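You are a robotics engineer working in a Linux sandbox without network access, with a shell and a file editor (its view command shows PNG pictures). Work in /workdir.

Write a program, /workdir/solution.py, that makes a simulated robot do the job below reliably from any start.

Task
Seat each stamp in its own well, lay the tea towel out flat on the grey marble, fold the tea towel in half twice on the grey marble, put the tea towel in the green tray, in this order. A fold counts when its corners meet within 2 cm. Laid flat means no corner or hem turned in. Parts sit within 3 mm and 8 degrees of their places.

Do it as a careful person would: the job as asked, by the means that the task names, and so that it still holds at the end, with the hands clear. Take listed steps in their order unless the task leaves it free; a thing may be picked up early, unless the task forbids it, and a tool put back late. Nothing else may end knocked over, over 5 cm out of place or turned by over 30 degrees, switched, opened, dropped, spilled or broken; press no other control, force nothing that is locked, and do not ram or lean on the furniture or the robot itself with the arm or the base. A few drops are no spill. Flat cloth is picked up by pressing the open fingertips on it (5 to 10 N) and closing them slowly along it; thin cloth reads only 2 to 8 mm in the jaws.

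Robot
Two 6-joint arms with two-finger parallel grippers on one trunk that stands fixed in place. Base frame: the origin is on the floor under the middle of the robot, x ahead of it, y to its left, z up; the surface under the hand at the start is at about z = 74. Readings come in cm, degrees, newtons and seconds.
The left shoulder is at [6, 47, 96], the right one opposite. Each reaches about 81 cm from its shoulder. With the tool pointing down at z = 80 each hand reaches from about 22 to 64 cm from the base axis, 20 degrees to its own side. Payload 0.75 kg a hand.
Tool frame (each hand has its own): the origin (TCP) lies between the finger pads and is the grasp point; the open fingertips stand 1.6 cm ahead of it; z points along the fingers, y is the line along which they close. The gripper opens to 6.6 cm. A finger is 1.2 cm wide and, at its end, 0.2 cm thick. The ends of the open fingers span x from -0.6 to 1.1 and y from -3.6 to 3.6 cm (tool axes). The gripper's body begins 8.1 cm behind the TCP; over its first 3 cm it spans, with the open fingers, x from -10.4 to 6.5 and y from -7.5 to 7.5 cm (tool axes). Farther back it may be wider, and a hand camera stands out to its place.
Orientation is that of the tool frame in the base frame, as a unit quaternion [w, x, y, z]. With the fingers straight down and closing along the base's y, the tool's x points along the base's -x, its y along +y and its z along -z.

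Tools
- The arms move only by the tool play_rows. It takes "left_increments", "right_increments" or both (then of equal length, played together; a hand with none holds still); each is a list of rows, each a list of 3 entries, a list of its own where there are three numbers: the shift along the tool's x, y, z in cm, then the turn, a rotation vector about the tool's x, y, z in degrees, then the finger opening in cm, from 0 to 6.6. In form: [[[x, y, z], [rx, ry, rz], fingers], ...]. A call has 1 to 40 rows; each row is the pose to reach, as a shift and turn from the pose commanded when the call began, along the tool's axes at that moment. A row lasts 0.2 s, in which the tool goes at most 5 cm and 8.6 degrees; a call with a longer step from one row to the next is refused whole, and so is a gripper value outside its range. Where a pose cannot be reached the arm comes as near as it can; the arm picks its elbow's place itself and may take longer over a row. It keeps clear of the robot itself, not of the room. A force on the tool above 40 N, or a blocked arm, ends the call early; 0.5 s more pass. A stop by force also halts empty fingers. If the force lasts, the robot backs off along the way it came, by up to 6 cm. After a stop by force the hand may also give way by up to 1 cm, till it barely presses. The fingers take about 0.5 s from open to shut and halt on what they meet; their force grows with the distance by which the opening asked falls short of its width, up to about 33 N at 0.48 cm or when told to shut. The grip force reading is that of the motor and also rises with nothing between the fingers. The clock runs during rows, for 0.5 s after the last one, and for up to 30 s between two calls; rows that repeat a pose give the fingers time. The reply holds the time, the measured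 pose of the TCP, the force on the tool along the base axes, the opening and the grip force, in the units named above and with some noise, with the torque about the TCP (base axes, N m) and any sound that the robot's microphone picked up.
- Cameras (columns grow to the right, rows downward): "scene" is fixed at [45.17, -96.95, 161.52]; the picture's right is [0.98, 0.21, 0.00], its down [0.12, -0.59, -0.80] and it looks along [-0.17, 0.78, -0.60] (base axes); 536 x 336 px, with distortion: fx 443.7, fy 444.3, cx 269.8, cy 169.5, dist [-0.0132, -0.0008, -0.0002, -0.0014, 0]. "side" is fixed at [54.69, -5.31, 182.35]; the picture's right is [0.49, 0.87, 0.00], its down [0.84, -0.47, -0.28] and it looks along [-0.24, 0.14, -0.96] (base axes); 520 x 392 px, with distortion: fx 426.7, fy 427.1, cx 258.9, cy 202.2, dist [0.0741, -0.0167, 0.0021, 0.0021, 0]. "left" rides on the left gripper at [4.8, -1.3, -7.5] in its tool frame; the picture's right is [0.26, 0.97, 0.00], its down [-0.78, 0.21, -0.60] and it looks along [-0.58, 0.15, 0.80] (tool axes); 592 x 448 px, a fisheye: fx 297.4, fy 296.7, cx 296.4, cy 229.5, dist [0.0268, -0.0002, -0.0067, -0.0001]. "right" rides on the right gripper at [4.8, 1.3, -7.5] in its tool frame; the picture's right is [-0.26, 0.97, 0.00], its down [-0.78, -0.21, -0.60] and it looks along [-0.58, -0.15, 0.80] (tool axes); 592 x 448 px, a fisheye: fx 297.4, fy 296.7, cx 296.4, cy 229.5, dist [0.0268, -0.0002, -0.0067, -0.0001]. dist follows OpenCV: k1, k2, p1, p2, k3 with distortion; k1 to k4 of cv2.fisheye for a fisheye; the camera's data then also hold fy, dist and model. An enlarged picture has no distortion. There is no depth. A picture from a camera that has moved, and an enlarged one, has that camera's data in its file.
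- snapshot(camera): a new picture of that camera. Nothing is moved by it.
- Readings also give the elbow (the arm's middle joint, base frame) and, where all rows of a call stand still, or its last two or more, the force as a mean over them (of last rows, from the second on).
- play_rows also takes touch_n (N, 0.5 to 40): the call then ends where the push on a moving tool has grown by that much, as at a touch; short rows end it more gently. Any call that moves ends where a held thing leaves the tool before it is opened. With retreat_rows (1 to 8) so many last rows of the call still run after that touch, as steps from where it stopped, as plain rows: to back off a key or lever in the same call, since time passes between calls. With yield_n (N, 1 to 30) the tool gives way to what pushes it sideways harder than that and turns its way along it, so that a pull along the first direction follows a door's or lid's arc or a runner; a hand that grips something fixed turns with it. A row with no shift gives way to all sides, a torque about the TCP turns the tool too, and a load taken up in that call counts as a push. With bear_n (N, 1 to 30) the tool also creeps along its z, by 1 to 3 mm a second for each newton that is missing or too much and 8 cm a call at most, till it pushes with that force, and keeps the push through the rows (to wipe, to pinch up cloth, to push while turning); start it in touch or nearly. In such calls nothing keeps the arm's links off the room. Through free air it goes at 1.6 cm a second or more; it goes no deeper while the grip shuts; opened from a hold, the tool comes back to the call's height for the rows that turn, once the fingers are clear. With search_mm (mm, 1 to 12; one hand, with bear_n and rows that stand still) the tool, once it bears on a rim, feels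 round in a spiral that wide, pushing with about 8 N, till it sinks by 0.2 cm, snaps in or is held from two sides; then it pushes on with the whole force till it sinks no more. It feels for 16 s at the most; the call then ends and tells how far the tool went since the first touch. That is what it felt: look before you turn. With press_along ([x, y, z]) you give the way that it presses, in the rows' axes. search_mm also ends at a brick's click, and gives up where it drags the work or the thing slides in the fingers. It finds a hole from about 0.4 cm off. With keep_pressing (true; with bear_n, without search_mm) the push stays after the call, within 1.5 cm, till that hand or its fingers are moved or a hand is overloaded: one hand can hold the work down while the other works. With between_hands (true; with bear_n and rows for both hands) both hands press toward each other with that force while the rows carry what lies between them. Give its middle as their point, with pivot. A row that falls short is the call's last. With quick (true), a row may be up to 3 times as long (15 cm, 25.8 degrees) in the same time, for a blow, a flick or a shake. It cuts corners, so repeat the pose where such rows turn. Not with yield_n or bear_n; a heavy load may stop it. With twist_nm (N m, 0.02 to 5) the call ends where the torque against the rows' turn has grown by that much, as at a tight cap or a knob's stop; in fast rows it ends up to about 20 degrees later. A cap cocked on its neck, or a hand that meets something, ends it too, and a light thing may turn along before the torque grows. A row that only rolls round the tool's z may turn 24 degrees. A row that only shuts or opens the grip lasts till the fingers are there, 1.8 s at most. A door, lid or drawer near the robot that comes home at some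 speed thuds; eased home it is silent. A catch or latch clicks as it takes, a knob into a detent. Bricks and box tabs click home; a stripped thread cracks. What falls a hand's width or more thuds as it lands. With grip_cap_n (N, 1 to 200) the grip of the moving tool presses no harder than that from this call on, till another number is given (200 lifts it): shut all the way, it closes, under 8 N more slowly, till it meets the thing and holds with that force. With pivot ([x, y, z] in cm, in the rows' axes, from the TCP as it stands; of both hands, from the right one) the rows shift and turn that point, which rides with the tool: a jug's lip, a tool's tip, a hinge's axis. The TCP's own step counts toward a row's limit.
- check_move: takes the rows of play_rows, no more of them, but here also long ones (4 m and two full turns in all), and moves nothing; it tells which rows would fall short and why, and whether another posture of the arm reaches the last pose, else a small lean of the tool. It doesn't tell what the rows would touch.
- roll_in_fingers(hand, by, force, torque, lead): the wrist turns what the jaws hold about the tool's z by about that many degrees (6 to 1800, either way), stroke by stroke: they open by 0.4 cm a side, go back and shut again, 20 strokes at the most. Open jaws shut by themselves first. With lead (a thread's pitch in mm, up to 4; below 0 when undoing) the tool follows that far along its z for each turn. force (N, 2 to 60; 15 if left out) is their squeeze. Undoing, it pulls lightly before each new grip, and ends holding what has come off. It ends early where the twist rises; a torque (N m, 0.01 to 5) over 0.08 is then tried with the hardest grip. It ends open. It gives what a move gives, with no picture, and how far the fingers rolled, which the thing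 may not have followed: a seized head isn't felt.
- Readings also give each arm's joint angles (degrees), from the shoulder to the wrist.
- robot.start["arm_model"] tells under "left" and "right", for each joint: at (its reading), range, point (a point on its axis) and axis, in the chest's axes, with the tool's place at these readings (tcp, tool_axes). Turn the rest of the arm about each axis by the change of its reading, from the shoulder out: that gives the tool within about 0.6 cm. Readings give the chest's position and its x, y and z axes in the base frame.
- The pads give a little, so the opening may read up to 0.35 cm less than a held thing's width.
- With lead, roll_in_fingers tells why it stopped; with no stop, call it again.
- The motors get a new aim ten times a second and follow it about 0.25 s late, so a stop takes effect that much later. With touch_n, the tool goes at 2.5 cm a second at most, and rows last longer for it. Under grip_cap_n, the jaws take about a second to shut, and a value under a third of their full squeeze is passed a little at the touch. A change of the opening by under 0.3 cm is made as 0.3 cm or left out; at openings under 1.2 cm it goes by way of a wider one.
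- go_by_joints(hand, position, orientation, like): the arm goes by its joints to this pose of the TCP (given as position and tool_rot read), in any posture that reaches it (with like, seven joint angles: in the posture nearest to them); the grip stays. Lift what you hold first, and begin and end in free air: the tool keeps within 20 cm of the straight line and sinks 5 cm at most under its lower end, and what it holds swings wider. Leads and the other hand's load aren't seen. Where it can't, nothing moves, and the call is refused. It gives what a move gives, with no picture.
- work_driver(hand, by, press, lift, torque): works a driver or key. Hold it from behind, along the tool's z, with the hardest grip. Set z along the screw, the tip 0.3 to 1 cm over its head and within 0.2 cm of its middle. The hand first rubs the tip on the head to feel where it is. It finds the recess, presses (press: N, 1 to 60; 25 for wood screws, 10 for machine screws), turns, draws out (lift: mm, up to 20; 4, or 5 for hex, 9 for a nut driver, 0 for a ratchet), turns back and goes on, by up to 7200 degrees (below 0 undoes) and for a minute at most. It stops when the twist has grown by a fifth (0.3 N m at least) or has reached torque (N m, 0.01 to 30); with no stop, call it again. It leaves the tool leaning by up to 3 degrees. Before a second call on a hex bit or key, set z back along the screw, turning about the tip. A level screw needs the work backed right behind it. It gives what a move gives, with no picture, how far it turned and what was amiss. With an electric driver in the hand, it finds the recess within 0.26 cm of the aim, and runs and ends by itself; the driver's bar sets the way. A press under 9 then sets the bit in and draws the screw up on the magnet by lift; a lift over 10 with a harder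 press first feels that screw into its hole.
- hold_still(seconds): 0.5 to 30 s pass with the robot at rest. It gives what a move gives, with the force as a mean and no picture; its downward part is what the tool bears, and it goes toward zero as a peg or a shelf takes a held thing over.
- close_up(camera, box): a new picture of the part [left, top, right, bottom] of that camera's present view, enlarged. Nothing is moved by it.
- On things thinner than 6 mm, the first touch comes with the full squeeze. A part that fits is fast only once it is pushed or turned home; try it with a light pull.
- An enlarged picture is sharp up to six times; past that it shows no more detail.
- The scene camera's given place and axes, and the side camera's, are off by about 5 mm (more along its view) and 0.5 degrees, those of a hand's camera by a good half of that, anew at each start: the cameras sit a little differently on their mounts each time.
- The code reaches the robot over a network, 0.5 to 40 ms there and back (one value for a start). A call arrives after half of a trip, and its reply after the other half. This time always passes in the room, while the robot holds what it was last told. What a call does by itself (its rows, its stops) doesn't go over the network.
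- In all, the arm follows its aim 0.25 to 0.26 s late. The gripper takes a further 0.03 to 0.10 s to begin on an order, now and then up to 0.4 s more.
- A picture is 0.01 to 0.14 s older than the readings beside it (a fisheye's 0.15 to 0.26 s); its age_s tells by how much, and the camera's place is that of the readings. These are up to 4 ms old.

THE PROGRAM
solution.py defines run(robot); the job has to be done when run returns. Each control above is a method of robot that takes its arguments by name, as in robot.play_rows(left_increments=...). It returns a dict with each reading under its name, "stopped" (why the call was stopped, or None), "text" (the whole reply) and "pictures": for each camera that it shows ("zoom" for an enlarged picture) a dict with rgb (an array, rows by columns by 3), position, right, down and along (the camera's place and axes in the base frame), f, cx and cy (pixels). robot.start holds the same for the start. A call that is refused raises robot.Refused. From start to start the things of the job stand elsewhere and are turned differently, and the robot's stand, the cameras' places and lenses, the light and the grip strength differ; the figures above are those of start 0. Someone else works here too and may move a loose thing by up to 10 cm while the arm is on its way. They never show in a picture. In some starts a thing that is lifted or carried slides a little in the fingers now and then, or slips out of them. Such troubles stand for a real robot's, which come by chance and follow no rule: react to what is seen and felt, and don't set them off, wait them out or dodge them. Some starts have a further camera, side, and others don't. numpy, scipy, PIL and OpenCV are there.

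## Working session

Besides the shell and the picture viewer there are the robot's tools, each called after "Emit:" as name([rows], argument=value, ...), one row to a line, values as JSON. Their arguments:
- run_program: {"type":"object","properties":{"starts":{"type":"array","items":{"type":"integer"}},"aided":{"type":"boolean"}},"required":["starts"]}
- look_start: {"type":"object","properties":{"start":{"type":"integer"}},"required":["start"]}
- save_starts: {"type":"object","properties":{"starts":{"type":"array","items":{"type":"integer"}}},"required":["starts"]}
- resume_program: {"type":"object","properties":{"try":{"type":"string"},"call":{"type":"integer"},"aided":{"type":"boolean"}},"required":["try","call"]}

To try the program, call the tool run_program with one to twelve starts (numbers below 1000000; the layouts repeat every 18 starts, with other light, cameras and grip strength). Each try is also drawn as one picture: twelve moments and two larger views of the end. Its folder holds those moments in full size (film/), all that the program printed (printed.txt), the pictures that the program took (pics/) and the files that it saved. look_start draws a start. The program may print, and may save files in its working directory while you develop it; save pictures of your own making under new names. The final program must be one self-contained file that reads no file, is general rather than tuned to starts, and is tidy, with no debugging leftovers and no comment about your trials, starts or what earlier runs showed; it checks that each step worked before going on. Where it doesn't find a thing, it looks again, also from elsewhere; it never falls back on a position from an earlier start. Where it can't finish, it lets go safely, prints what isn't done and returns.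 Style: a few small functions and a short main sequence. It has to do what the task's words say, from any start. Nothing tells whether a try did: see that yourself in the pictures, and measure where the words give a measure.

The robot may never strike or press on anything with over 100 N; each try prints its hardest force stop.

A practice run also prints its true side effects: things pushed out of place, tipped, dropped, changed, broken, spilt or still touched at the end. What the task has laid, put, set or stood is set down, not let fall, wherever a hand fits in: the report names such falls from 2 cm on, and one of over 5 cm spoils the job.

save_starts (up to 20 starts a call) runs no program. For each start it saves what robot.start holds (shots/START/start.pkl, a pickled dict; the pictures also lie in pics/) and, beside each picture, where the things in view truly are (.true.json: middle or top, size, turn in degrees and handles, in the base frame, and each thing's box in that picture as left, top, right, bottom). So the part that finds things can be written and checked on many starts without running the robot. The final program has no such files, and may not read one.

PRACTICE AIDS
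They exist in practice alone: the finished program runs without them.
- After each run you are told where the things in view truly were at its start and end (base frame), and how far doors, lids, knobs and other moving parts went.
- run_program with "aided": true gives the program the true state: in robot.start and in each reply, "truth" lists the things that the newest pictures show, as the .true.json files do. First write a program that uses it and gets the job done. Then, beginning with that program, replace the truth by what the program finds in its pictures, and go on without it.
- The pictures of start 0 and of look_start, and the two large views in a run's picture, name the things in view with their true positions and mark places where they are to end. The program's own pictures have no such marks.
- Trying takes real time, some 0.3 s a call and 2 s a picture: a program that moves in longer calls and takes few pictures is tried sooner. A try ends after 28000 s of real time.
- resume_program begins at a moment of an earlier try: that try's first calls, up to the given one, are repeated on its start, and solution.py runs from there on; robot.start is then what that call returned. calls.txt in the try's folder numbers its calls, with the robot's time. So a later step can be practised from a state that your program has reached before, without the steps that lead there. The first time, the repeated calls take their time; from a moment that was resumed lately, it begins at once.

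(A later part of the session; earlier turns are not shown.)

Emit:
run_program(starts=[108,109,110,111,112,113,114,115,116,117,118,119], aided=true)

```text
start 108: the program ran to its end; ended at 592 s after 416 calls; force stops 1, the hardest at 40 N; side effects: none; picture: runs/080_start108/film.png
truly, at the start (base frame, cm): round biscuit stamp middle [28.8, -30.0, 77.2], turned -2.0 degrees; square biscuit stamp middle [34.5, -14.3, 77.2], turned -65.0 degrees; six-sided biscuit stamp middle [33.1, -20.7, 77.2], turned -178.0 degrees; oval biscuit stamp middle [40.5, -20.7, 77.2], turned -116.0 degrees; three-sided biscuit stamp middle [35.0, -29.1, 77.2], turned -125.0 degrees; diamond biscuit stamp middle [27.0, -23.3, 77.2], turned 98.0 degrees; oblong biscuit stamp middle [41.7, -14.4, 77.2], turned 112.0 degrees; tea towel middle [40.2, 24.0, 75.6], its own corners [[40.7, 9.8, 74.1], [46.1, 22.7, 74.1], [33.3, 34.6, 74.1], [37.0, 27.4, 76.8]], 24% lying open; grey marble top [41.0, 15.0, 74.0], turned -90.0 degrees; towel tray top [39.9, 46.5, 74.4], turned -97.0 degrees; drying board middle [40.5, -21.5, 74.5], turned -90.0 degrees; stamp holder middle [50.8, -21.5, 75.8], turned -90.0 degrees; skinning box front clip middle [37.0, -35.1, 74.6], turned to 0.0 degrees (shut 0.0, open 90.0); green tray middle [39.9, 46.5, 75.1], turned -97.0 degrees; skinning box lid middle [37.0, -42.5, 75.7], turned -180.0 degrees; skinning box right clip middle [26.7, -42.5, 74.6], turned to 0.0 degrees (shut 0.0, open 90.0)
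truly, at the end (base frame, cm): round biscuit stamp middle [53.5, -14.1, 78.0], turned 0.0 degrees; square biscuit stamp middle [53.5, -19.1, 78.0], turned -88.0 degrees; six-sided biscuit stamp middle [53.5, -24.2, 78.0], turned -150.0 degrees; oval biscuit stamp middle [53.5, -29.1, 78.0], turned -84.0 degrees; three-sided biscuit stamp middle [48.3, -15.3, 78.0], turned -90.0 degrees; diamond biscuit stamp middle [47.9, -21.5, 78.0], turned 90.0 degrees; oblong biscuit stamp middle [47.9, -27.9, 78.0], turned 90.0 degrees; tea towel middle [35.3, 15.4, 75.0], its own corners [[34.5, 29.6, 74.1], [26.7, -7.7, 74.1], [55.5, 1.1, 74.2], [38.4, 35.5, 74.5]], 65% lying open; grey marble top [41.0, 15.0, 74.0], turned -90.0 degrees; towel tray top [39.6, 44.9, 74.4], turned -96.0 degrees; grid middle [30.5, -64.0, 76.4], turned -90.0 degrees; skinning box back clip middle [37.0, -49.9, 74.6], turned to 0.0 degrees (shut 0.0, open 90.0); skinning box right clip middle [26.7, -42.5, 74.6], turned to 0.0 degrees (shut 0.0, open 90.0); skinning box middle [46.0, -64.0, 77.5], turned -90.0 degrees; skinning box lid middle [37.0, -42.5, 75.7], turned -180.0 degrees; skinning box front clip middle [37.0, -35.1, 74.6], turned to 0.0 degrees (shut 0.0, open 90.0)
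truly, parts that move: skinning box front clip turns from 0 (shut) to 90 (open) degrees: 0 at the start, 0 to 0 on the way, 0 at the end; skinning box right clip turns from 0 (shut) to 90 (open) degrees: 0 at the start, 0 to 0 on the way, 0 at the end; skinning box back clip turns from 0 (shut) to 90 (open) degrees: 0 at the start, 0 to 0 on the way, 0 at the end; skinning box left clip turns from 0 (shut) to 90 (open) degrees: 0 at the start, 0 to 0 on the way, 0 at the end; second window handle turns from 0 (shut) to 90 (open) degrees: 0 at the start, 0 to 0 on the way, 0 at the end

start 109: the program ran to its end; ended at 672 s after 457 calls; force stops 0; side effects: none; picture: runs/080_start109/film.png
truly, at the start (base frame, cm): round biscuit stamp middle [28.3, -16.9, 77.2], turned 33.0 degrees; square biscuit stamp middle [36.5, -2.5, 77.2], turned -56.0 degrees; six-sided biscuit stamp middle [35.4, -11.0, 77.2], turned 71.0 degrees; oval biscuit stamp middle [40.9, -20.3, 77.2], turned -6.0 degrees; three-sided biscuit stamp middle [35.0, -19.1, 77.2], turned -125.0 degrees; diamond biscuit stamp middle [27.3, -4.8, 77.2], turned 128.0 degrees; oblong biscuit stamp middle [40.7, -11.5, 77.2], turned -80.0 degrees; tea towel middle [39.9, 30.8, 75.8], its own corners [[41.3, 16.2, 74.1], [45.8, 30.3, 74.1], [33.0, 41.7, 74.1], [35.0, 32.3, 75.6]], 21% lying open; grey marble top [41.0, 25.0, 74.0], turned -90.0 degrees; towel tray top [39.2, 56.6, 74.4], turned -83.0 degrees; drying board middle [40.5, -11.5, 74.5], turned -90.0 degrees; stamp holder middle [50.8, -11.5, 75.8], turned -90.0 degrees; skinning box front clip middle [37.0, -25.1, 74.6], turned to 0.0 degrees (shut 0.0, open 90.0); green tray middle [39.2, 56.6, 75.1], turned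 -83.0 degrees; skinning box lid middle [37.0, -32.5, 75.7], turned -180.0 degrees; skinning box right clip middle [26.7, -32.5, 74.6], turned to 0.0 degrees (shut 0.0, open 90.0)
truly, at the end (base frame, cm): round biscuit stamp middle [53.3, -4.2, 78.0], turned 62.0 degrees; square biscuit stamp middle [53.3, -9.2, 78.0], turned -90.0 degrees; six-sided biscuit stamp middle [53.3, -14.2, 78.0], turned 90.0 degrees; oval biscuit stamp middle [53.1, -19.1, 78.0], turned -86.0 degrees; three-sided biscuit stamp middle [48.1, -5.3, 78.0], turned -90.0 degrees; diamond biscuit stamp middle [47.7, -11.7, 78.0], turned 90.0 degrees; oblong biscuit stamp middle [47.7, -18.1, 78.0], turned -90.0 degrees; tea towel middle [38.4, 56.3, 74.8], its own corners [[28.9, 47.0, 75.1], [29.0, 47.1, 75.0], [31.2, 45.9, 75.4], [30.3, 46.9, 74.5]], 27% lying open; grey marble top [41.0, 25.0, 74.0], turned -90.0 degrees; towel tray top [39.2, 56.6, 74.4], turned -83.0 degrees; grid middle [30.5, -54.0, 76.4], turned -90.0 degrees; tray middle [32.0, -74.5, 74.8], turned -90.0 degrees; skinning box middle [46.0, -54.0, 77.5], turned -90.0 degrees; skinning box back clip middle [37.0, -39.9, 74.6], turned to 0.0 degrees (shut 0.0, open 90.0); skinning box right clip middle [26.7, -32.5, 74.6], turned to 0.0 degrees (shut 0.0, open 90.0); skinning box lid middle [37.0, -32.5, 75.7], turned -180.0 degrees
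truly, parts that move: skinning box front clip turns from 0 (shut) to 90 (open) degrees: 0 at the start, 0 to 0 on the way, 0 at the end; skinning box right clip turns from 0 (shut) to 90 (open) degrees: 0 at the start, 0 to 0 on the way, 0 at the end; skinning box back clip turns from 0 (shut) to 90 (open) degrees: 0 at the start, 0 to 0 on the way, 0 at the end; skinning box left clip turns from 0 (shut) to 90 (open) degrees: 0 at the start, 0 to 0 on the way, 0 at the end; second window handle turns from 0 (shut) to 90 (open) degrees: 0 at the start, 0 to 0 on the way, 0 at the end

start 110: the program ran to its end; ended at 685 s after 462 calls; force stops 0; side effects: none; picture: runs/080_start110/film.png
truly, at the start (base frame, cm): round biscuit stamp middle [28.0, -18.7, 77.2], turned -90.0 degrees; square biscuit stamp middle [40.8, -17.9, 77.2], turned -83.0 degrees; six-sided biscuit stamp middle [29.8, -11.9, 77.2], turned -71.0 degrees; oval biscuit stamp middle [35.8, -2.7, 77.2], turned -148.0 degrees; three-sided biscuit stamp middle [35.0, -19.1, 77.2], turned -125.0 degrees; diamond biscuit stamp middle [28.0, -4.3, 77.2], turned -120.0 degrees; oblong biscuit stamp middle [41.3, -6.9, 77.2], turned -108.0 degrees; tea towel middle [37.9, 28.4, 75.8], its own corners [[39.0, 15.1, 74.1], [43.9, 29.3, 74.1], [32.1, 39.6, 74.1], [32.9, 31.1, 76.6]], 20% lying open; grey marble top [41.0, 25.0, 74.0], turned -90.0 degrees; towel tray top [39.6, 56.6, 74.4], turned -78.0 degrees; drying board middle [40.5, -11.5, 74.5], turned -90.0 degrees; stamp holder middle [50.8, -11.5, 75.8], turned -90.0 degrees; skinning box front clip middle [37.0, -25.1, 74.6], turned to 0.0 degrees (shut 0.0, open 90.0); green tray middle [39.6, 56.6, 75.1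], turned -78.0 degrees; skinning box lid middle [37.0, -32.5, 75.7], turned -180.0 degrees; skinning box right clip middle [26.7, -32.5, 74.6], turned to 0.0 degrees (shut 0.0, open 90.0)
truly, at the end (base frame, cm): round biscuit stamp middle [53.5, -4.0, 78.0], turned -58.0 degrees; square biscuit stamp middle [53.4, -9.1, 78.0], turned -90.0 degrees; six-sided biscuit stamp middle [53.5, -14.1, 78.0], turned -91.0 degrees; oval biscuit stamp middle [53.5, -19.0, 78.0], turned -90.0 degrees; three-sided biscuit stamp middle [48.2, -5.5, 78.0], turned -90.0 degrees; diamond biscuit stamp middle [48.0, -11.7, 78.0], turned -90.0 degrees; oblong biscuit stamp middle [48.0, -18.0, 78.0], turned -90.0 degrees; tea towel middle [48.0, 26.7, 74.4], its own corners [[49.8, -0.4, 74.9], [29.4, 38.7, 74.1], [51.1, 48.3, 76.0], [36.1, 17.4, 74.1]], 59% lying open; grey marble top [41.0, 25.0, 74.0], turned -90.0 degrees; towel tray top [39.6, 56.6, 74.4], turned -78.0 degrees; grid middle [30.5, -54.0, 76.4], turned -90.0 degrees; tray middle [32.0, -74.5, 74.8], turned -90.0 degrees; skinning box middle [46.0, -54.0, 77.5], turned -90.0 degrees; skinning box back clip middle [37.0, -39.9, 74.6], turned to 0.0 degrees (shut 0.0, open 90.0); skinning box right clip middle [26.7, -32.5, 74.6], turned to 0.0 degrees (shut 0.0, open 90.0); skinning box lid middle [37.0, -32.5, 75.7], turned -180.0 degrees
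truly, parts that move: skinning box front clip turns from 0 (shut) to 90 (open) degrees: 0 at the start, 0 to 0 on the way, 0 at the end; skinning box right clip turns from 0 (shut) to 90 (open) degrees: 0 at the start, 0 to 0 on the way, 0 at the end; skinning box back clip turns from 0 (shut) to 90 (open) degrees: 0 at the start, 0 to 0 on the way, 0 at the end; skinning box left clip turns from 0 (shut) to 90 (open) degrees: 0 at the start, 0 to 0 on the way, 0 at the end; second window handle turns from 0 (shut) to 90 (open) degrees: 0 at the start, 0 to 0 on the way, 0 at the end

start 111: the program ran to its end; ended at 429 s after 268 calls; force stops 0; side effects: none; picture: runs/080_start111/film.png
truly, at the start (base frame, cm): round biscuit stamp middle [28.0, -28.7, 77.2], turned -90.0 degrees; square biscuit stamp middle [34.3, -12.0, 77.2], turned 57.0 degrees; six-sided biscuit stamp middle [28.0, -21.5, 77.2], turned -75.0 degrees; oval biscuit stamp middle [34.5, -21.5, 77.2], turned -40.0 degrees; three-sided biscuit stamp middle [40.1, -30.8, 77.2], turned -94.0 degrees; diamond biscuit stamp middle [28.0, -14.3, 77.2], turned -120.0 degrees; oblong biscuit stamp middle [39.5, -20.4, 77.2], turned -88.0 degrees; tea towel middle [39.1, 15.1, 76.0], its own corners [[41.6, 1.1, 74.1], [45.0, 14.7, 74.1], [32.0, 25.9, 74.1], [31.2, 15.6, 74.1]], 21% lying open; grey marble top [41.0, 15.0, 74.0], turned -90.0 degrees; towel tray top [39.0, 49.5, 74.4], turned -90.0 degrees; drying board middle [40.5, -21.5, 74.5], turned -90.0 degrees; stamp holder middle [50.8, -21.5, 75.8], turned -90.0 degrees; skinning box front clip middle [37.0, -35.1, 74.6], turned to 0.0 degrees (shut 0.0, open 90.0); green tray middle [39.0, 49.5, 75.1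], turned -90.0 degrees; skinning box lid middle [37.0, -42.5, 75.7], turned -180.0 degrees; skinning box right clip middle [26.7, -42.5, 74.6], turned to 0.0 degrees (shut 0.0, open 90.0)
truly, at the end (base frame, cm): round biscuit stamp middle [28.0, -28.7, 77.2], turned -90.0 degrees; square biscuit stamp middle [34.3, -12.0, 77.2], turned 57.0 degrees; six-sided biscuit stamp middle [28.0, -21.5, 77.2], turned -75.0 degrees; oval biscuit stamp middle [34.5, -21.5, 77.2], turned -40.0 degrees; three-sided biscuit stamp middle [40.1, -30.8, 77.2], turned -94.0 degrees; diamond biscuit stamp middle [28.0, -14.3, 77.2], turned -120.0 degrees; oblong biscuit stamp middle [39.5, -20.4, 77.2], turned -88.0 degrees; tea towel middle [39.3, 50.2, 74.9], its own corners [[51.3, 44.4, 74.7], [48.7, 42.2, 74.6], [51.3, 44.9, 74.9], [50.7, 44.1, 75.0]], 26% lying open; grey marble top [41.0, 15.0, 74.0], turned -90.0 degrees; towel tray top [39.0, 49.5, 74.4], turned -90.0 degrees; grid middle [30.5, -64.0, 76.4], turned -90.0 degrees; skinning box back clip middle [37.0, -49.9, 74.6], turned to 0.0 degrees (shut 0.0, open 90.0); skinning box right clip middle [26.7, -42.5, 74.6], turned to 0.0 degrees (shut 0.0, open 90.0); skinning box middle [46.0, -64.0, 77.5], turned -90.0 degrees; skinning box lid middle [37.0, -42.5, 75.7], turned -180.0 degrees; green tray middle [39.0, 49.5, 75.1], turned -90.0 degrees
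truly, parts that move: skinning box front clip turns from 0 (shut) to 90 (open) degrees: 0 at the start, 0 to 0 on the way, 0 at the end; skinning box right clip turns from 0 (shut) to 90 (open) degrees: 0 at the start, 0 to 0 on the way, 0 at the end; skinning box back clip turns from 0 (shut) to 90 (open) degrees: 0 at the start, 0 to 0 on the way, 0 at the end; second window handle turns from 0 (shut) to 90 (open) degrees: 0 at the start, 0 to 0 on the way, 0 at the end; skinning box left clip turns from 0 (shut) to 90 (open) degrees: 0 at the start, 0 to 0 on the way, 0 at the end

start 112: the program ran to its end; ended at 613 s after 377 calls; force stops 0; side effects: none; picture: runs/080_start112/film.png
truly, at the start (base frame, cm): round biscuit stamp middle [29.1, -30.1, 77.2], turned -31.0 degrees; square biscuit stamp middle [36.2, -15.6, 77.2], turned 69.0 degrees; six-sided biscuit stamp middle [28.0, -21.5, 77.2], turned -75.0 degrees; oval biscuit stamp middle [34.5, -21.5, 77.2], turned -40.0 degrees; three-sided biscuit stamp middle [38.6, -27.3, 77.2], turned 175.0 degrees; diamond biscuit stamp middle [27.8, -11.7, 77.2], turned 104.0 degrees; oblong biscuit stamp middle [40.7, -21.5, 77.2], turned -80.0 degrees; tea towel middle [38.8, 14.7, 75.9], its own corners [[41.0, 0.6, 74.1], [44.5, 13.3, 74.1], [32.8, 25.9, 74.1], [35.9, 16.9, 77.2]], 21% lying open; grey marble top [41.0, 15.0, 74.0], turned -90.0 degrees; towel tray top [39.6, 49.3, 74.4], turned -90.0 degrees; drying board middle [40.5, -21.5, 74.5], turned -90.0 degrees; stamp holder middle [50.8, -21.5, 75.8], turned -90.0 degrees; green tray middle [39.6, 49.3, 75.1], turned -90.0 degrees; skinning box front clip middle [37.0, -35.1, 74.6], turned to 0.0 degrees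 (shut 0.0, open 90.0)
truly, at the end (base frame, cm): round biscuit stamp middle [29.1, -30.1, 77.2], turned -31.0 degrees; square biscuit stamp middle [36.2, -15.6, 77.2], turned 69.0 degrees; six-sided biscuit stamp middle [28.0, -21.5, 77.2], turned -75.0 degrees; oval biscuit stamp middle [34.5, -21.5, 77.2], turned -40.0 degrees; three-sided biscuit stamp middle [38.6, -27.3, 77.2], turned 175.0 degrees; diamond biscuit stamp middle [27.8, -11.7, 77.2], turned 113.0 degrees; oblong biscuit stamp middle [40.7, -21.5, 77.2], turned -80.0 degrees; tea towel middle [38.8, 53.3, 75.2], its own corners [[50.1, 47.2, 74.8], [50.0, 46.9, 74.7], [50.4, 47.6, 75.5], [47.8, 50.4, 76.7]], 24% lying open; grey marble top [41.0, 15.0, 74.0], turned -90.0 degrees; towel tray top [39.6, 49.3, 74.4], turned -90.0 degrees; grid middle [30.5, -64.0, 76.4], turned -90.0 degrees; skinning box back clip middle [37.0, -49.9, 74.6], turned to 0.0 degrees (shut 0.0, open 90.0); skinning box right clip middle [26.7, -42.5, 74.6], turned to 0.0 degrees (shut 0.0, open 90.0); skinning box lid middle [37.0, -42.5, 75.7], turned -180.0 degrees; skinning box middle [46.0, -64.0, 77.5], turned -90.0 degrees; green tray middle [39.6, 49.3, 75.1], turned -90.0 degrees
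truly, parts that move: skinning box front clip turns from 0 (shut) to 90 (open) degrees: 0 at the start, 0 to 0 on the way, 0 at the end; skinning box back clip turns from 0 (shut) to 90 (open) degrees: 0 at the start, 0 to 0 on the way, 0 at the end; skinning box right clip turns from 0 (shut) to 90 (open) degrees: 0 at the start, 0 to 0 on the way, 0 at the end; second window handle turns from 0 (shut) to 90 (open) degrees: 0 at the start, 0 to 0 on the way, 0 at the end; skinning box left clip turns from 0 (shut) to 90 (open) degrees: 0 at the start, 0 to 0 on the way, 0 at the end

start 113: the program ran to its end; ended at 308 s after 198 calls; force stops 0; side effects: tea towel is still touched; picture: runs/080_start113/film.png
truly, at the start (base frame, cm): round biscuit stamp middle [28.0, -28.7, 77.2], turned -90.0 degrees; square biscuit stamp middle [37.0, -12.3, 77.2], turned -32.0 degrees; six-sided biscuit stamp middle [28.0, -21.5, 77.2], turned -75.0 degrees; oval biscuit stamp middle [34.5, -21.5, 77.2], turned -40.0 degrees; three-sided biscuit stamp middle [35.0, -29.1, 77.2], turned -125.0 degrees; diamond biscuit stamp middle [28.3, -11.5, 77.2], turned 63.0 degrees; oblong biscuit stamp middle [40.7, -21.5, 77.2], turned -80.0 degrees; tea towel middle [40.1, 14.5, 75.9], its own corners [[42.6, 0.1, 74.1], [46.3, 14.8, 74.1], [33.4, 25.6, 74.1], [31.4, 11.6, 74.2]], 23% lying open; towel tray top [40.1, 47.7, 74.4], turned -83.0 degrees; drying board middle [40.5, -21.5, 74.5], turned -90.0 degrees; green tray middle [40.1, 47.7, 75.1], turned -83.0 degrees; stamp holder middle [50.8, -21.5, 75.8], turned -90.0 degrees; skinning box front clip middle [37.0, -35.1, 74.6], turned to 0.0 degrees (shut 0.0, open 90.0)
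truly, at the end (base frame, cm): round biscuit stamp middle [28.0, -28.7, 77.2], turned -90.0 degrees; square biscuit stamp middle [37.0, -12.3, 77.2], turned -32.0 degrees; six-sided biscuit stamp middle [28.0, -21.5, 77.2], turned -75.0 degrees; oval biscuit stamp middle [34.5, -21.5, 77.2], turned -40.0 degrees; three-sided biscuit stamp middle [35.0, -29.1, 77.2], turned -125.0 degrees; diamond biscuit stamp middle [28.3, -11.5, 77.2], turned 47.0 degrees; oblong biscuit stamp middle [40.7, -21.5, 77.2], turned -80.0 degrees; tea towel middle [41.4, 12.2, 74.2], its own corners [[26.1, 32.7, 74.2], [25.5, -7.4, 74.2], [56.3, -8.9, 74.3], [57.1, 32.2, 74.1]], 91% lying open; grey marble top [41.0, 15.0, 74.0], turned -90.0 degrees; towel tray top [40.1, 47.7, 74.4], turned -83.0 degrees; stamp holder middle [50.8, -21.5, 75.8], turned -90.0 degrees; drying board middle [40.5, -21.5, 74.5], turned -90.0 degrees; green tray middle [40.1, 47.7, 75.1], turned -83.0 degrees; yellow t-shirt middle [65.4, 49.7, 77.1], its own corners (two of the hem, then the upper outer ends) [[68.6, 50.8, 74.9], [66.0, 51.5, 74.1], [59.6, 58.3, 74.1], [68.1, 39.7, 74.2]], the middle of its top edge [61.0, 48.0, 74.2], 21% lying open
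truly, parts that move: skinning box front clip turns from 0 (shut) to 90 (open) degrees: 0 at the start, 0 to 0 on the way, 0 at the end; skinning box back clip turns from 0 (shut) to 90 (open) degrees: 0 at the start, 0 to 0 on the way, 0 at the end; skinning box right clip turns from 0 (shut) to 90 (open) degrees: 0 at the start, 0 to 0 on the way, 0 at the end; skinning box left clip turns from 0 (shut) to 90 (open) degrees: 0 at the start, 0 to 0 on the way, 0 at the end; second window handle turns from 0 (shut) to 90 (open) degrees: 0 at the start, 0 to 0 on the way, 0 at the end

start 114: the program ran to its end; ended at 413 s after 250 calls; force stops 0; side effects: none; picture: runs/080_start114/film.png
truly, at the start (base frame, cm): round biscuit stamp middle [28.4, -30.8, 77.2], turned -160.0 degrees; square biscuit stamp middle [34.5, -14.3, 77.2], turned -65.0 degrees; six-sided biscuit stamp middle [28.5, -24.8, 77.2], turned 102.0 degrees; oval biscuit stamp middle [40.2, -13.2, 77.2], turned 96.0 degrees; three-sided biscuit stamp middle [35.0, -29.1, 77.2], turned -125.0 degrees; diamond biscuit stamp middle [28.0, -14.3, 77.2], turned -120.0 degrees; oblong biscuit stamp middle [35.4, -20.5, 77.2], turned -69.0 degrees; tea towel middle [42.5, 19.7, 75.9], its own corners [[41.1, 5.9, 74.1], [47.6, 18.4, 74.1], [37.0, 32.1, 74.1], [38.9, 23.2, 76.8]], 22% lying open; grey marble top [41.0, 15.0, 74.0], turned -90.0 degrees; towel tray top [39.9, 48.6, 74.4], turned -92.0 degrees; drying board middle [40.5, -21.5, 74.5], turned -90.0 degrees; stamp holder middle [50.8, -21.5, 75.8], turned -90.0 degrees; skinning box front clip middle [37.0, -35.1, 74.6], turned to 0.0 degrees (shut 0.0, open 90.0)
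truly, at the end (base frame, cm): round biscuit stamp middle [28.4, -30.8, 77.2], turned -160.0 degrees; square biscuit stamp middle [34.5, -14.3, 77.2], turned -65.0 degrees; six-sided biscuit stamp middle [28.5, -24.8, 77.2], turned 102.0 degrees; oval biscuit stamp middle [40.2, -13.2, 77.2], turned 96.0 degrees; three-sided biscuit stamp middle [35.0, -29.1, 77.2], turned -125.0 degrees; diamond biscuit stamp middle [28.0, -14.3, 77.2], turned -120.0 degrees; oblong biscuit stamp middle [35.4, -20.5, 77.2], turned -69.0 degrees; tea towel middle [40.7, 48.6, 74.8], its own corners [[51.8, 42.2, 74.8], [51.6, 41.8, 74.7], [50.2, 39.0, 74.5], [51.5, 42.3, 75.5]], 27% lying open; grey marble top [41.0, 15.0, 74.0], turned -90.0 degrees; towel tray top [39.9, 48.6, 74.4], turned -92.0 degrees; grid middle [30.5, -64.0, 76.4], turned -90.0 degrees; skinning box back clip middle [37.0, -49.9, 74.6], turned to 0.0 degrees (shut 0.0, open 90.0); skinning box right clip middle [26.7, -42.5, 74.6], turned to 0.0 degrees (shut 0.0, open 90.0); skinning box middle [46.0, -64.0, 77.5], turned -90.0 degrees; skinning box lid middle [37.0, -42.5, 75.7], turned -180.0 degrees; green tray middle [39.9, 48.6, 75.1], turned -92.0 degrees
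truly, parts that move: skinning box front clip turns from 0 (shut) to 90 (open) degrees: 0 at the start, 0 to 0 on the way, 0 at the end; skinning box back clip turns from 0 (shut) to 90 (open) degrees: 0 at the start, 0 to 0 on the way, 0 at the end; skinning box right clip turns from 0 (shut) to 90 (open) degrees: 0 at the start, 0 to 0 on the way, 0 at the end; second window handle turns from 0 (shut) to 90 (open) degrees: 0 at the start, 0 to 0 on the way, 0 at the end; skinning box left clip turns from 0 (shut) to 90 (open) degrees: 0 at the start, 0 to 0 on the way, 0 at the end

start 115: the program ran to its end; ended at 469 s after 285 calls; force stops 0; side effects: none; picture: runs/080_start115/film.png
truly, at the start (base frame, cm): round biscuit stamp middle [28.0, -28.7, 77.2], turned -90.0 degrees; square biscuit stamp middle [34.5, -14.3, 77.2], turned -65.0 degrees; six-sided biscuit stamp middle [41.8, -15.2, 77.2], turned -96.0 degrees; oval biscuit stamp middle [32.7, -20.8, 77.2], turned 84.0 degrees; three-sided biscuit stamp middle [35.0, -29.1, 77.2], turned -125.0 degrees; diamond biscuit stamp middle [28.0, -14.3, 77.2], turned -120.0 degrees; oblong biscuit stamp middle [41.0, -28.0, 77.2], turned 81.0 degrees; tea towel middle [42.4, 16.1, 76.2], its own corners [[42.5, 2.0, 74.1], [48.3, 15.3, 74.1], [36.4, 26.2, 74.1], [38.7, 16.0, 78.1]], 20% lying open; grey marble top [41.0, 15.0, 74.0], turned -90.0 degrees; towel tray top [40.4, 47.6, 74.4], turned -89.0 degrees; drying board middle [40.5, -21.5, 74.5], turned -90.0 degrees; stamp holder middle [50.8, -21.5, 75.8], turned -90.0 degrees; skinning box front clip middle [37.0, -35.1, 74.6], turned to 0.0 degrees (shut 0.0, open 90.0); skinning box right clip middle [26.7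, -42.5, 74.6], turned to 0.0 degrees (shut 0.0, open 90.0)
truly, at the end (base frame, cm): round biscuit stamp middle [28.0, -28.7, 77.2], turned -90.0 degrees; square biscuit stamp middle [34.5, -14.3, 77.2], turned -65.0 degrees; six-sided biscuit stamp middle [41.8, -15.2, 77.2], turned -96.0 degrees; oval biscuit stamp middle [32.7, -20.8, 77.2], turned 84.0 degrees; three-sided biscuit stamp middle [35.0, -29.1, 77.2], turned -125.0 degrees; diamond biscuit stamp middle [28.0, -14.3, 77.2], turned -120.0 degrees; oblong biscuit stamp middle [41.0, -28.0, 77.2], turned 81.0 degrees; tea towel middle [40.4, 47.5, 74.9], its own corners [[52.4, 40.9, 74.6], [52.0, 42.3, 74.5], [50.0, 40.4, 74.5], [53.1, 43.8, 74.5]], 27% lying open; grey marble top [41.0, 15.0, 74.0], turned -90.0 degrees; towel tray top [40.4, 47.6, 74.4], turned -89.0 degrees; grid middle [30.5, -64.0, 76.4], turned -90.0 degrees; skinning box back clip middle [37.0, -49.9, 74.6], turned to 0.0 degrees (shut 0.0, open 90.0); skinning box right clip middle [26.7, -42.5, 74.6], turned to 0.0 degrees (shut 0.0, open 90.0); skinning box middle [46.0, -64.0, 77.5], turned -90.0 degrees; skinning box lid middle [37.0, -42.5, 75.7], turned -180.0 degrees; green tray middle [40.4, 47.6, 75.1], turned -89.0 degrees
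truly, parts that move: skinning box front clip turns from 0 (shut) to 90 (open) degrees: 0 at the start, 0 to 0 on the way, 0 at the end; skinning box right clip turns from 0 (shut) to 90 (open) degrees: 0 at the start, 0 to 0 on the way, 0 at the end; skinning box back clip turns from 0 (shut) to 90 (open) degrees: 0 at the start, 0 to 0 on the way, 0 at the end; second window handle turns from 0 (shut) to 90 (open) degrees: 0 at the start, 0 to 0 on the way, 0 at the end; skinning box left clip turns from 0 (shut) to 90 (open) degrees: 0 at the start, 0 to 0 on the way, 0 at the end

start 116: the program ran to its end; ended at 240 s after 158 calls; force stops 0; side effects: none; picture: runs/080_start116/film.png
truly, at the start (base frame, cm): round biscuit stamp middle [28.0, -38.7, 77.2], turned -90.0 degrees; square biscuit stamp middle [34.5, -24.3, 77.2], turned -65.0 degrees; six-sided biscuit stamp middle [28.0, -31.5, 77.2], turned -75.0 degrees; oval biscuit stamp middle [34.5, -31.5, 77.2], turned -40.0 degrees; three-sided biscuit stamp middle [35.0, -39.1, 77.2], turned -125.0 degrees; diamond biscuit stamp middle [28.0, -24.3, 77.2], turned -120.0 degrees; oblong biscuit stamp middle [40.7, -27.4, 77.2], turned 66.0 degrees; tea towel middle [36.1, 6.6, 76.0], its own corners [[38.2, -7.8, 74.1], [41.7, 5.4, 74.1], [28.4, 16.1, 74.1], [32.7, 9.0, 77.0]], 21% lying open; grey marble top [41.0, 5.0, 74.0], turned -90.0 degrees; towel tray top [40.8, 36.4, 74.4], turned -88.0 degrees; drying board middle [40.5, -31.5, 74.5], turned -90.0 degrees; green tray middle [40.8, 36.4, 75.1], turned -88.0 degrees; stamp holder middle [50.8, -31.5, 75.8], turned -90.0 degrees; skinning box front clip middle [37.0, -45.1, 74.6], turned to 0.0 degrees (shut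 0.0, open 90.0)
truly, at the end (base frame, cm): round biscuit stamp middle [28.0, -38.7, 77.2], turned -90.0 degrees; square biscuit stamp middle [34.5, -24.3, 77.2], turned -65.0 degrees; six-sided biscuit stamp middle [28.0, -31.5, 77.2], turned -75.0 degrees; oval biscuit stamp middle [34.5, -31.5, 77.2], turned -40.0 degrees; three-sided biscuit stamp middle [35.0, -39.1, 77.2], turned -125.0 degrees; diamond biscuit stamp middle [28.0, -24.3, 77.2], turned -120.0 degrees; oblong biscuit stamp middle [40.7, -27.4, 77.2], turned 66.0 degrees; tea towel middle [41.7, 2.8, 74.1], its own corners [[25.8, 24.3, 74.1], [26.9, -19.2, 74.1], [58.1, -19.1, 74.4], [55.9, 25.1, 74.1]], 98% lying open; grey marble top [41.0, 5.0, 74.0], turned -90.0 degrees; towel tray top [40.8, 36.4, 74.4], turned -88.0 degrees; green tray middle [40.8, 36.4, 75.1], turned -88.0 degrees; stamp holder middle [50.8, -31.5, 75.8], turned -90.0 degrees; yellow t-shirt middle [65.4, 39.7, 77.1], its own corners (two of the hem, then the upper outer ends) [[68.6, 40.8, 74.9], [66.0, 41.5, 74.1], [59.6, 48.3, 74.1], [68.1, 29.7, 74.2]], the middle of its top edge [61.0, 38.0, 74.2], 21% lying open; drying board middle [40.5, -31.5, 74.5], turned -90.0 degrees
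truly, parts that move: skinning box front clip turns from 0 (shut) to 90 (open) degrees: 0 at the start, 0 to 0 on the way, 0 at the end; skinning box right clip turns from 0 (shut) to 90 (open) degrees: 0 at the start, 0 to 0 on the way, 0 at the end; skinning box back clip turns from 0 (shut) to 90 (open) degrees: 0 at the start, 0 to 0 on the way, 0 at the end; skinning box left clip turns from 0 (shut) to 90 (open) degrees: 0 at the start, 0 to 0 on the way, 0 at the end

start 117: the program ran to its end; ended at 674 s after 404 calls; force stops 0; side effects: none; picture: runs/080_start117/film.png
truly, at the start (base frame, cm): round biscuit stamp middle [28.0, -28.7, 77.2], turned -90.0 degrees; square biscuit stamp middle [40.1, -12.8, 77.2], turned -52.0 degrees; six-sided biscuit stamp middle [28.0, -21.5, 77.2], turned -75.0 degrees; oval biscuit stamp middle [34.5, -21.5, 77.2], turned -40.0 degrees; three-sided biscuit stamp middle [35.0, -29.1, 77.2], turned -125.0 degrees; diamond biscuit stamp middle [28.0, -14.3, 77.2], turned -120.0 degrees; oblong biscuit stamp middle [40.7, -21.5, 77.2], turned -80.0 degrees; tea towel middle [37.7, 21.2, 75.9], its own corners [[38.7, 8.0, 74.1], [43.0, 22.6, 74.1], [29.7, 32.1, 74.1], [35.6, 23.5, 77.4]], 20% lying open; grey marble top [41.0, 15.0, 74.0], turned -90.0 degrees; towel tray top [39.4, 48.3, 74.4], turned -84.0 degrees; green tray middle [39.4, 48.3, 75.1], turned -84.0 degrees; drying board middle [40.5, -21.5, 74.5], turned -90.0 degrees; stamp holder middle [50.8, -21.5, 75.8], turned -90.0 degrees; skinning box front clip middle [37.0, -35.1, 74.6], turned to 0.0 degrees (shut 0.0, open 90.0)
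truly, at the end (base frame, cm): round biscuit stamp middle [28.0, -28.7, 77.2], turned -90.0 degrees; square biscuit stamp middle [40.1, -12.8, 77.2], turned -52.0 degrees; six-sided biscuit stamp middle [28.0, -21.5, 77.2], turned -75.0 degrees; oval biscuit stamp middle [34.5, -21.5, 77.2], turned -40.0 degrees; three-sided biscuit stamp middle [35.0, -29.1, 77.2], turned -125.0 degrees; diamond biscuit stamp middle [28.0, -14.3, 77.2], turned -120.0 degrees; oblong biscuit stamp middle [40.7, -21.5, 77.2], turned -80.0 degrees; tea towel middle [39.2, 48.4, 74.8], its own corners [[50.6, 42.5, 74.7], [50.4, 42.0, 74.8], [51.4, 43.4, 75.0], [51.2, 44.0, 75.1]], 26% lying open; grey marble top [41.0, 15.0, 74.0], turned -90.0 degrees; towel tray top [39.4, 48.3, 74.4], turned -84.0 degrees; grid middle [30.5, -64.0, 76.4], turned -90.0 degrees; skinning box back clip middle [37.0, -49.9, 74.6], turned to 0.0 degrees (shut 0.0, open 90.0); skinning box right clip middle [26.7, -42.5, 74.6], turned to 0.0 degrees (shut 0.0, open 90.0); skinning box middle [46.0, -64.0, 77.5], turned -90.0 degrees; skinning box lid middle [37.0, -42.5, 75.7], turned -180.0 degrees; green tray middle [39.4, 48.3, 75.1], turned -84.0 degrees
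truly, parts that move: skinning box front clip turns from 0 (shut) to 90 (open) degrees: 0 at the start, 0 to 0 on the way, 0 at the end; skinning box back clip turns from 0 (shut) to 90 (open) degrees: 0 at the start, 0 to 0 on the way, 0 at the end; skinning box right clip turns from 0 (shut) to 90 (open) degrees: 0 at the start, 0 to 0 on the way, 0 at the end; second window handle turns from 0 (shut) to 90 (open) degrees: 0 at the start, 0 to 0 on the way, 0 at the end; skinning box left clip turns from 0 (shut) to 90 (open) degrees: 0 at the start, 0 to 0 on the way, 0 at the end

start 118: the program ran to its end; ended at 414 s after 257 calls; force stops 0; side effects: none; picture: runs/080_start118/film.png
truly, at the start (base frame, cm): round biscuit stamp middle [28.0, -28.7, 77.2], turned -90.0 degrees; square biscuit stamp middle [34.5, -14.3, 77.2], turned -65.0 degrees; six-sided biscuit stamp middle [27.8, -22.8, 77.2], turned -129.0 degrees; oval biscuit stamp middle [34.5, -21.5, 77.2], turned -40.0 degrees; three-sided biscuit stamp middle [35.0, -29.0, 77.2], turned -125.0 degrees; diamond biscuit stamp middle [28.0, -14.3, 77.2], turned -120.0 degrees; oblong biscuit stamp middle [40.7, -21.5, 77.2], turned -80.0 degrees; tea towel middle [36.2, 18.1, 75.9], its own corners [[38.4, 4.9, 74.1], [42.3, 17.3, 74.1], [29.1, 28.1, 74.1], [32.6, 19.4, 77.5]], 21% lying open; grey marble top [41.0, 15.0, 74.0], turned -90.0 degrees; towel tray top [41.3, 49.4, 74.4], turned -91.0 degrees; drying board middle [40.5, -21.5, 74.5], turned -90.0 degrees; stamp holder middle [50.8, -21.5, 75.8], turned -90.0 degrees; skinning box front clip middle [37.0, -35.1, 74.6], turned to 0.0 degrees (shut 0.0, open 90.0); skinning box lid middle [37.0, -42.5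, 75.7], turned -180.0 degrees; skinning box left clip middle [47.3, -42.5, 74.6], turned to 0.0 degrees (shut 0.0, open 90.0); skinning box right clip middle [26.7, -42.5, 74.6], turned to 0.0 degrees (shut 0.0, open 90.0)
truly, at the end (base frame, cm): round biscuit stamp middle [28.0, -28.7, 77.2], turned -90.0 degrees; square biscuit stamp middle [34.5, -14.3, 77.2], turned -65.0 degrees; six-sided biscuit stamp middle [27.8, -22.8, 77.2], turned -129.0 degrees; oval biscuit stamp middle [34.5, -21.5, 77.2], turned -40.0 degrees; three-sided biscuit stamp middle [35.0, -29.0, 77.2], turned -125.0 degrees; diamond biscuit stamp middle [28.0, -14.3, 77.2], turned -120.0 degrees; oblong biscuit stamp middle [40.7, -21.5, 77.2], turned -80.0 degrees; tea towel middle [41.2, 49.3, 74.8], its own corners [[52.4, 42.9, 74.6], [51.9, 42.6, 75.3], [52.3, 42.4, 75.7], [52.7, 43.8, 75.5]], 26% lying open; grey marble top [41.0, 15.0, 74.0], turned -90.0 degrees; towel tray top [41.3, 49.4, 74.4], turned -91.0 degrees; grid middle [30.5, -64.0, 76.4], turned -90.0 degrees; skinning box back clip middle [37.0, -49.8, 74.6], turned to 0.0 degrees (shut 0.0, open 90.0); skinning box right clip middle [26.7, -42.5, 74.6], turned to 0.0 degrees (shut 0.0, open 90.0); skinning box middle [46.0, -64.0, 77.5], turned -90.0 degrees; skinning box lid middle [37.0, -42.5, 75.7], turned -180.0 degrees; green tray middle [41.3, 49.4, 75.1], turned -91.0 degrees
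truly, parts that move: skinning box front clip turns from 0 (shut) to 90 (open) degrees: 0 at the start, 0 to 0 on the way, 0 at the end; skinning box left clip turns from 0 (shut) to 90 (open) degrees: 0 at the start, 0 to 0 on the way, 0 at the end; skinning box right clip turns from 0 (shut) to 90 (open) degrees: 0 at the start, 0 to 0 on the way, 0 at the end; skinning box back clip turns from 0 (shut) to 90 (open) degrees: 0 at the start, 0 to 0 on the way, 0 at the end; second window handle turns from 0 (shut) to 90 (open) degrees: 0 at the start, 0 to 0 on the way, 0 at the end

start 119: the program ran to its end; ended at 339 s after 209 calls; force stops 0; side effects: none; picture: runs/080_start119/film.png
truly, at the start (base frame, cm): round biscuit stamp middle [27.8, -30.9, 77.2], turned 30.0 degrees; square biscuit stamp middle [35.4, -16.0, 77.2], turned -8.0 degrees; six-sided biscuit stamp middle [28.0, -21.5, 77.2], turned -75.0 degrees; oval biscuit stamp middle [33.9, -26.2, 77.2], turned -84.0 degrees; three-sided biscuit stamp middle [40.7, -30.3, 77.2], turned 64.0 degrees; diamond biscuit stamp middle [29.0, -14.8, 77.2], turned 111.0 degrees; oblong biscuit stamp middle [41.6, -20.2, 77.2], turned -113.0 degrees; tea towel middle [36.1, 17.8, 76.0], its own corners [[37.5, 4.4, 74.1], [41.8, 17.6, 74.1], [28.6, 26.4, 74.1], [32.1, 16.2, 77.8]], 20% lying open; grey marble top [41.0, 15.0, 74.0], turned -90.0 degrees; towel tray top [40.5, 49.0, 74.4], turned -88.0 degrees; drying board middle [40.5, -21.5, 74.5], turned -90.0 degrees; stamp holder middle [50.8, -21.5, 75.8], turned -90.0 degrees; skinning box front clip middle [37.0, -35.1, 74.6], turned to 0.0 degrees (shut 0.0, open 90.0)
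truly, at the end (base frame, cm): round biscuit stamp middle [27.8, -30.9, 77.2], turned 30.0 degrees; square biscuit stamp middle [35.4, -16.0, 77.2], turned -8.0 degrees; six-sided biscuit stamp middle [28.0, -21.5, 77.2], turned -75.0 degrees; oval biscuit stamp middle [33.9, -26.2, 77.2], turned -84.0 degrees; three-sided biscuit stamp middle [40.7, -30.3, 77.2], turned 64.0 degrees; diamond biscuit stamp middle [29.0, -14.8, 77.2], turned 111.0 degrees; oblong biscuit stamp middle [41.6, -20.2, 77.2], turned -113.0 degrees; tea towel middle [40.2, 48.9, 74.9], its own corners [[51.8, 43.0, 75.1], [50.2, 40.7, 74.5], [50.6, 40.8, 75.1], [51.0, 42.3, 75.2]], 26% lying open; grey marble top [41.0, 15.0, 74.0], turned -90.0 degrees; towel tray top [40.5, 49.0, 74.4], turned -88.0 degrees; grid middle [30.5, -64.0, 76.4], turned -90.0 degrees; skinning box back clip middle [37.0, -49.9, 74.6], turned to 0.0 degrees (shut 0.0, open 90.0); skinning box right clip middle [26.7, -42.5, 74.6], turned to 0.0 degrees (shut 0.0, open 90.0); skinning box lid middle [37.0, -42.5, 75.7], turned -180.0 degrees; skinning box middle [46.0, -64.0, 77.5], turned -90.0 degrees; green tray middle [40.5, 49.0, 75.1], turned -88.0 degrees
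truly, parts that move: skinning box front clip turns from 0 (shut) to 90 (open) degrees: 0 at the start, 0 to 0 on the way, 0 at the end; skinning box back clip turns from 0 (shut) to 90 (open) degrees: 0 at the start, 0 to 0 on the way, 0 at the end; skinning box right clip turns from 0 (shut) to 90 (open) degrees: 0 at the start, 0 to 0 on the way, 0 at the end; second window handle turns from 0 (shut) to 90 (open) degrees: 0 at the start, 0 to 0 on the way, 0 at the end; skinning box left clip turns from 0 (shut) to 90 (open) degrees: 0 at the start, 0 to 0 on the way, 0 at the end
```

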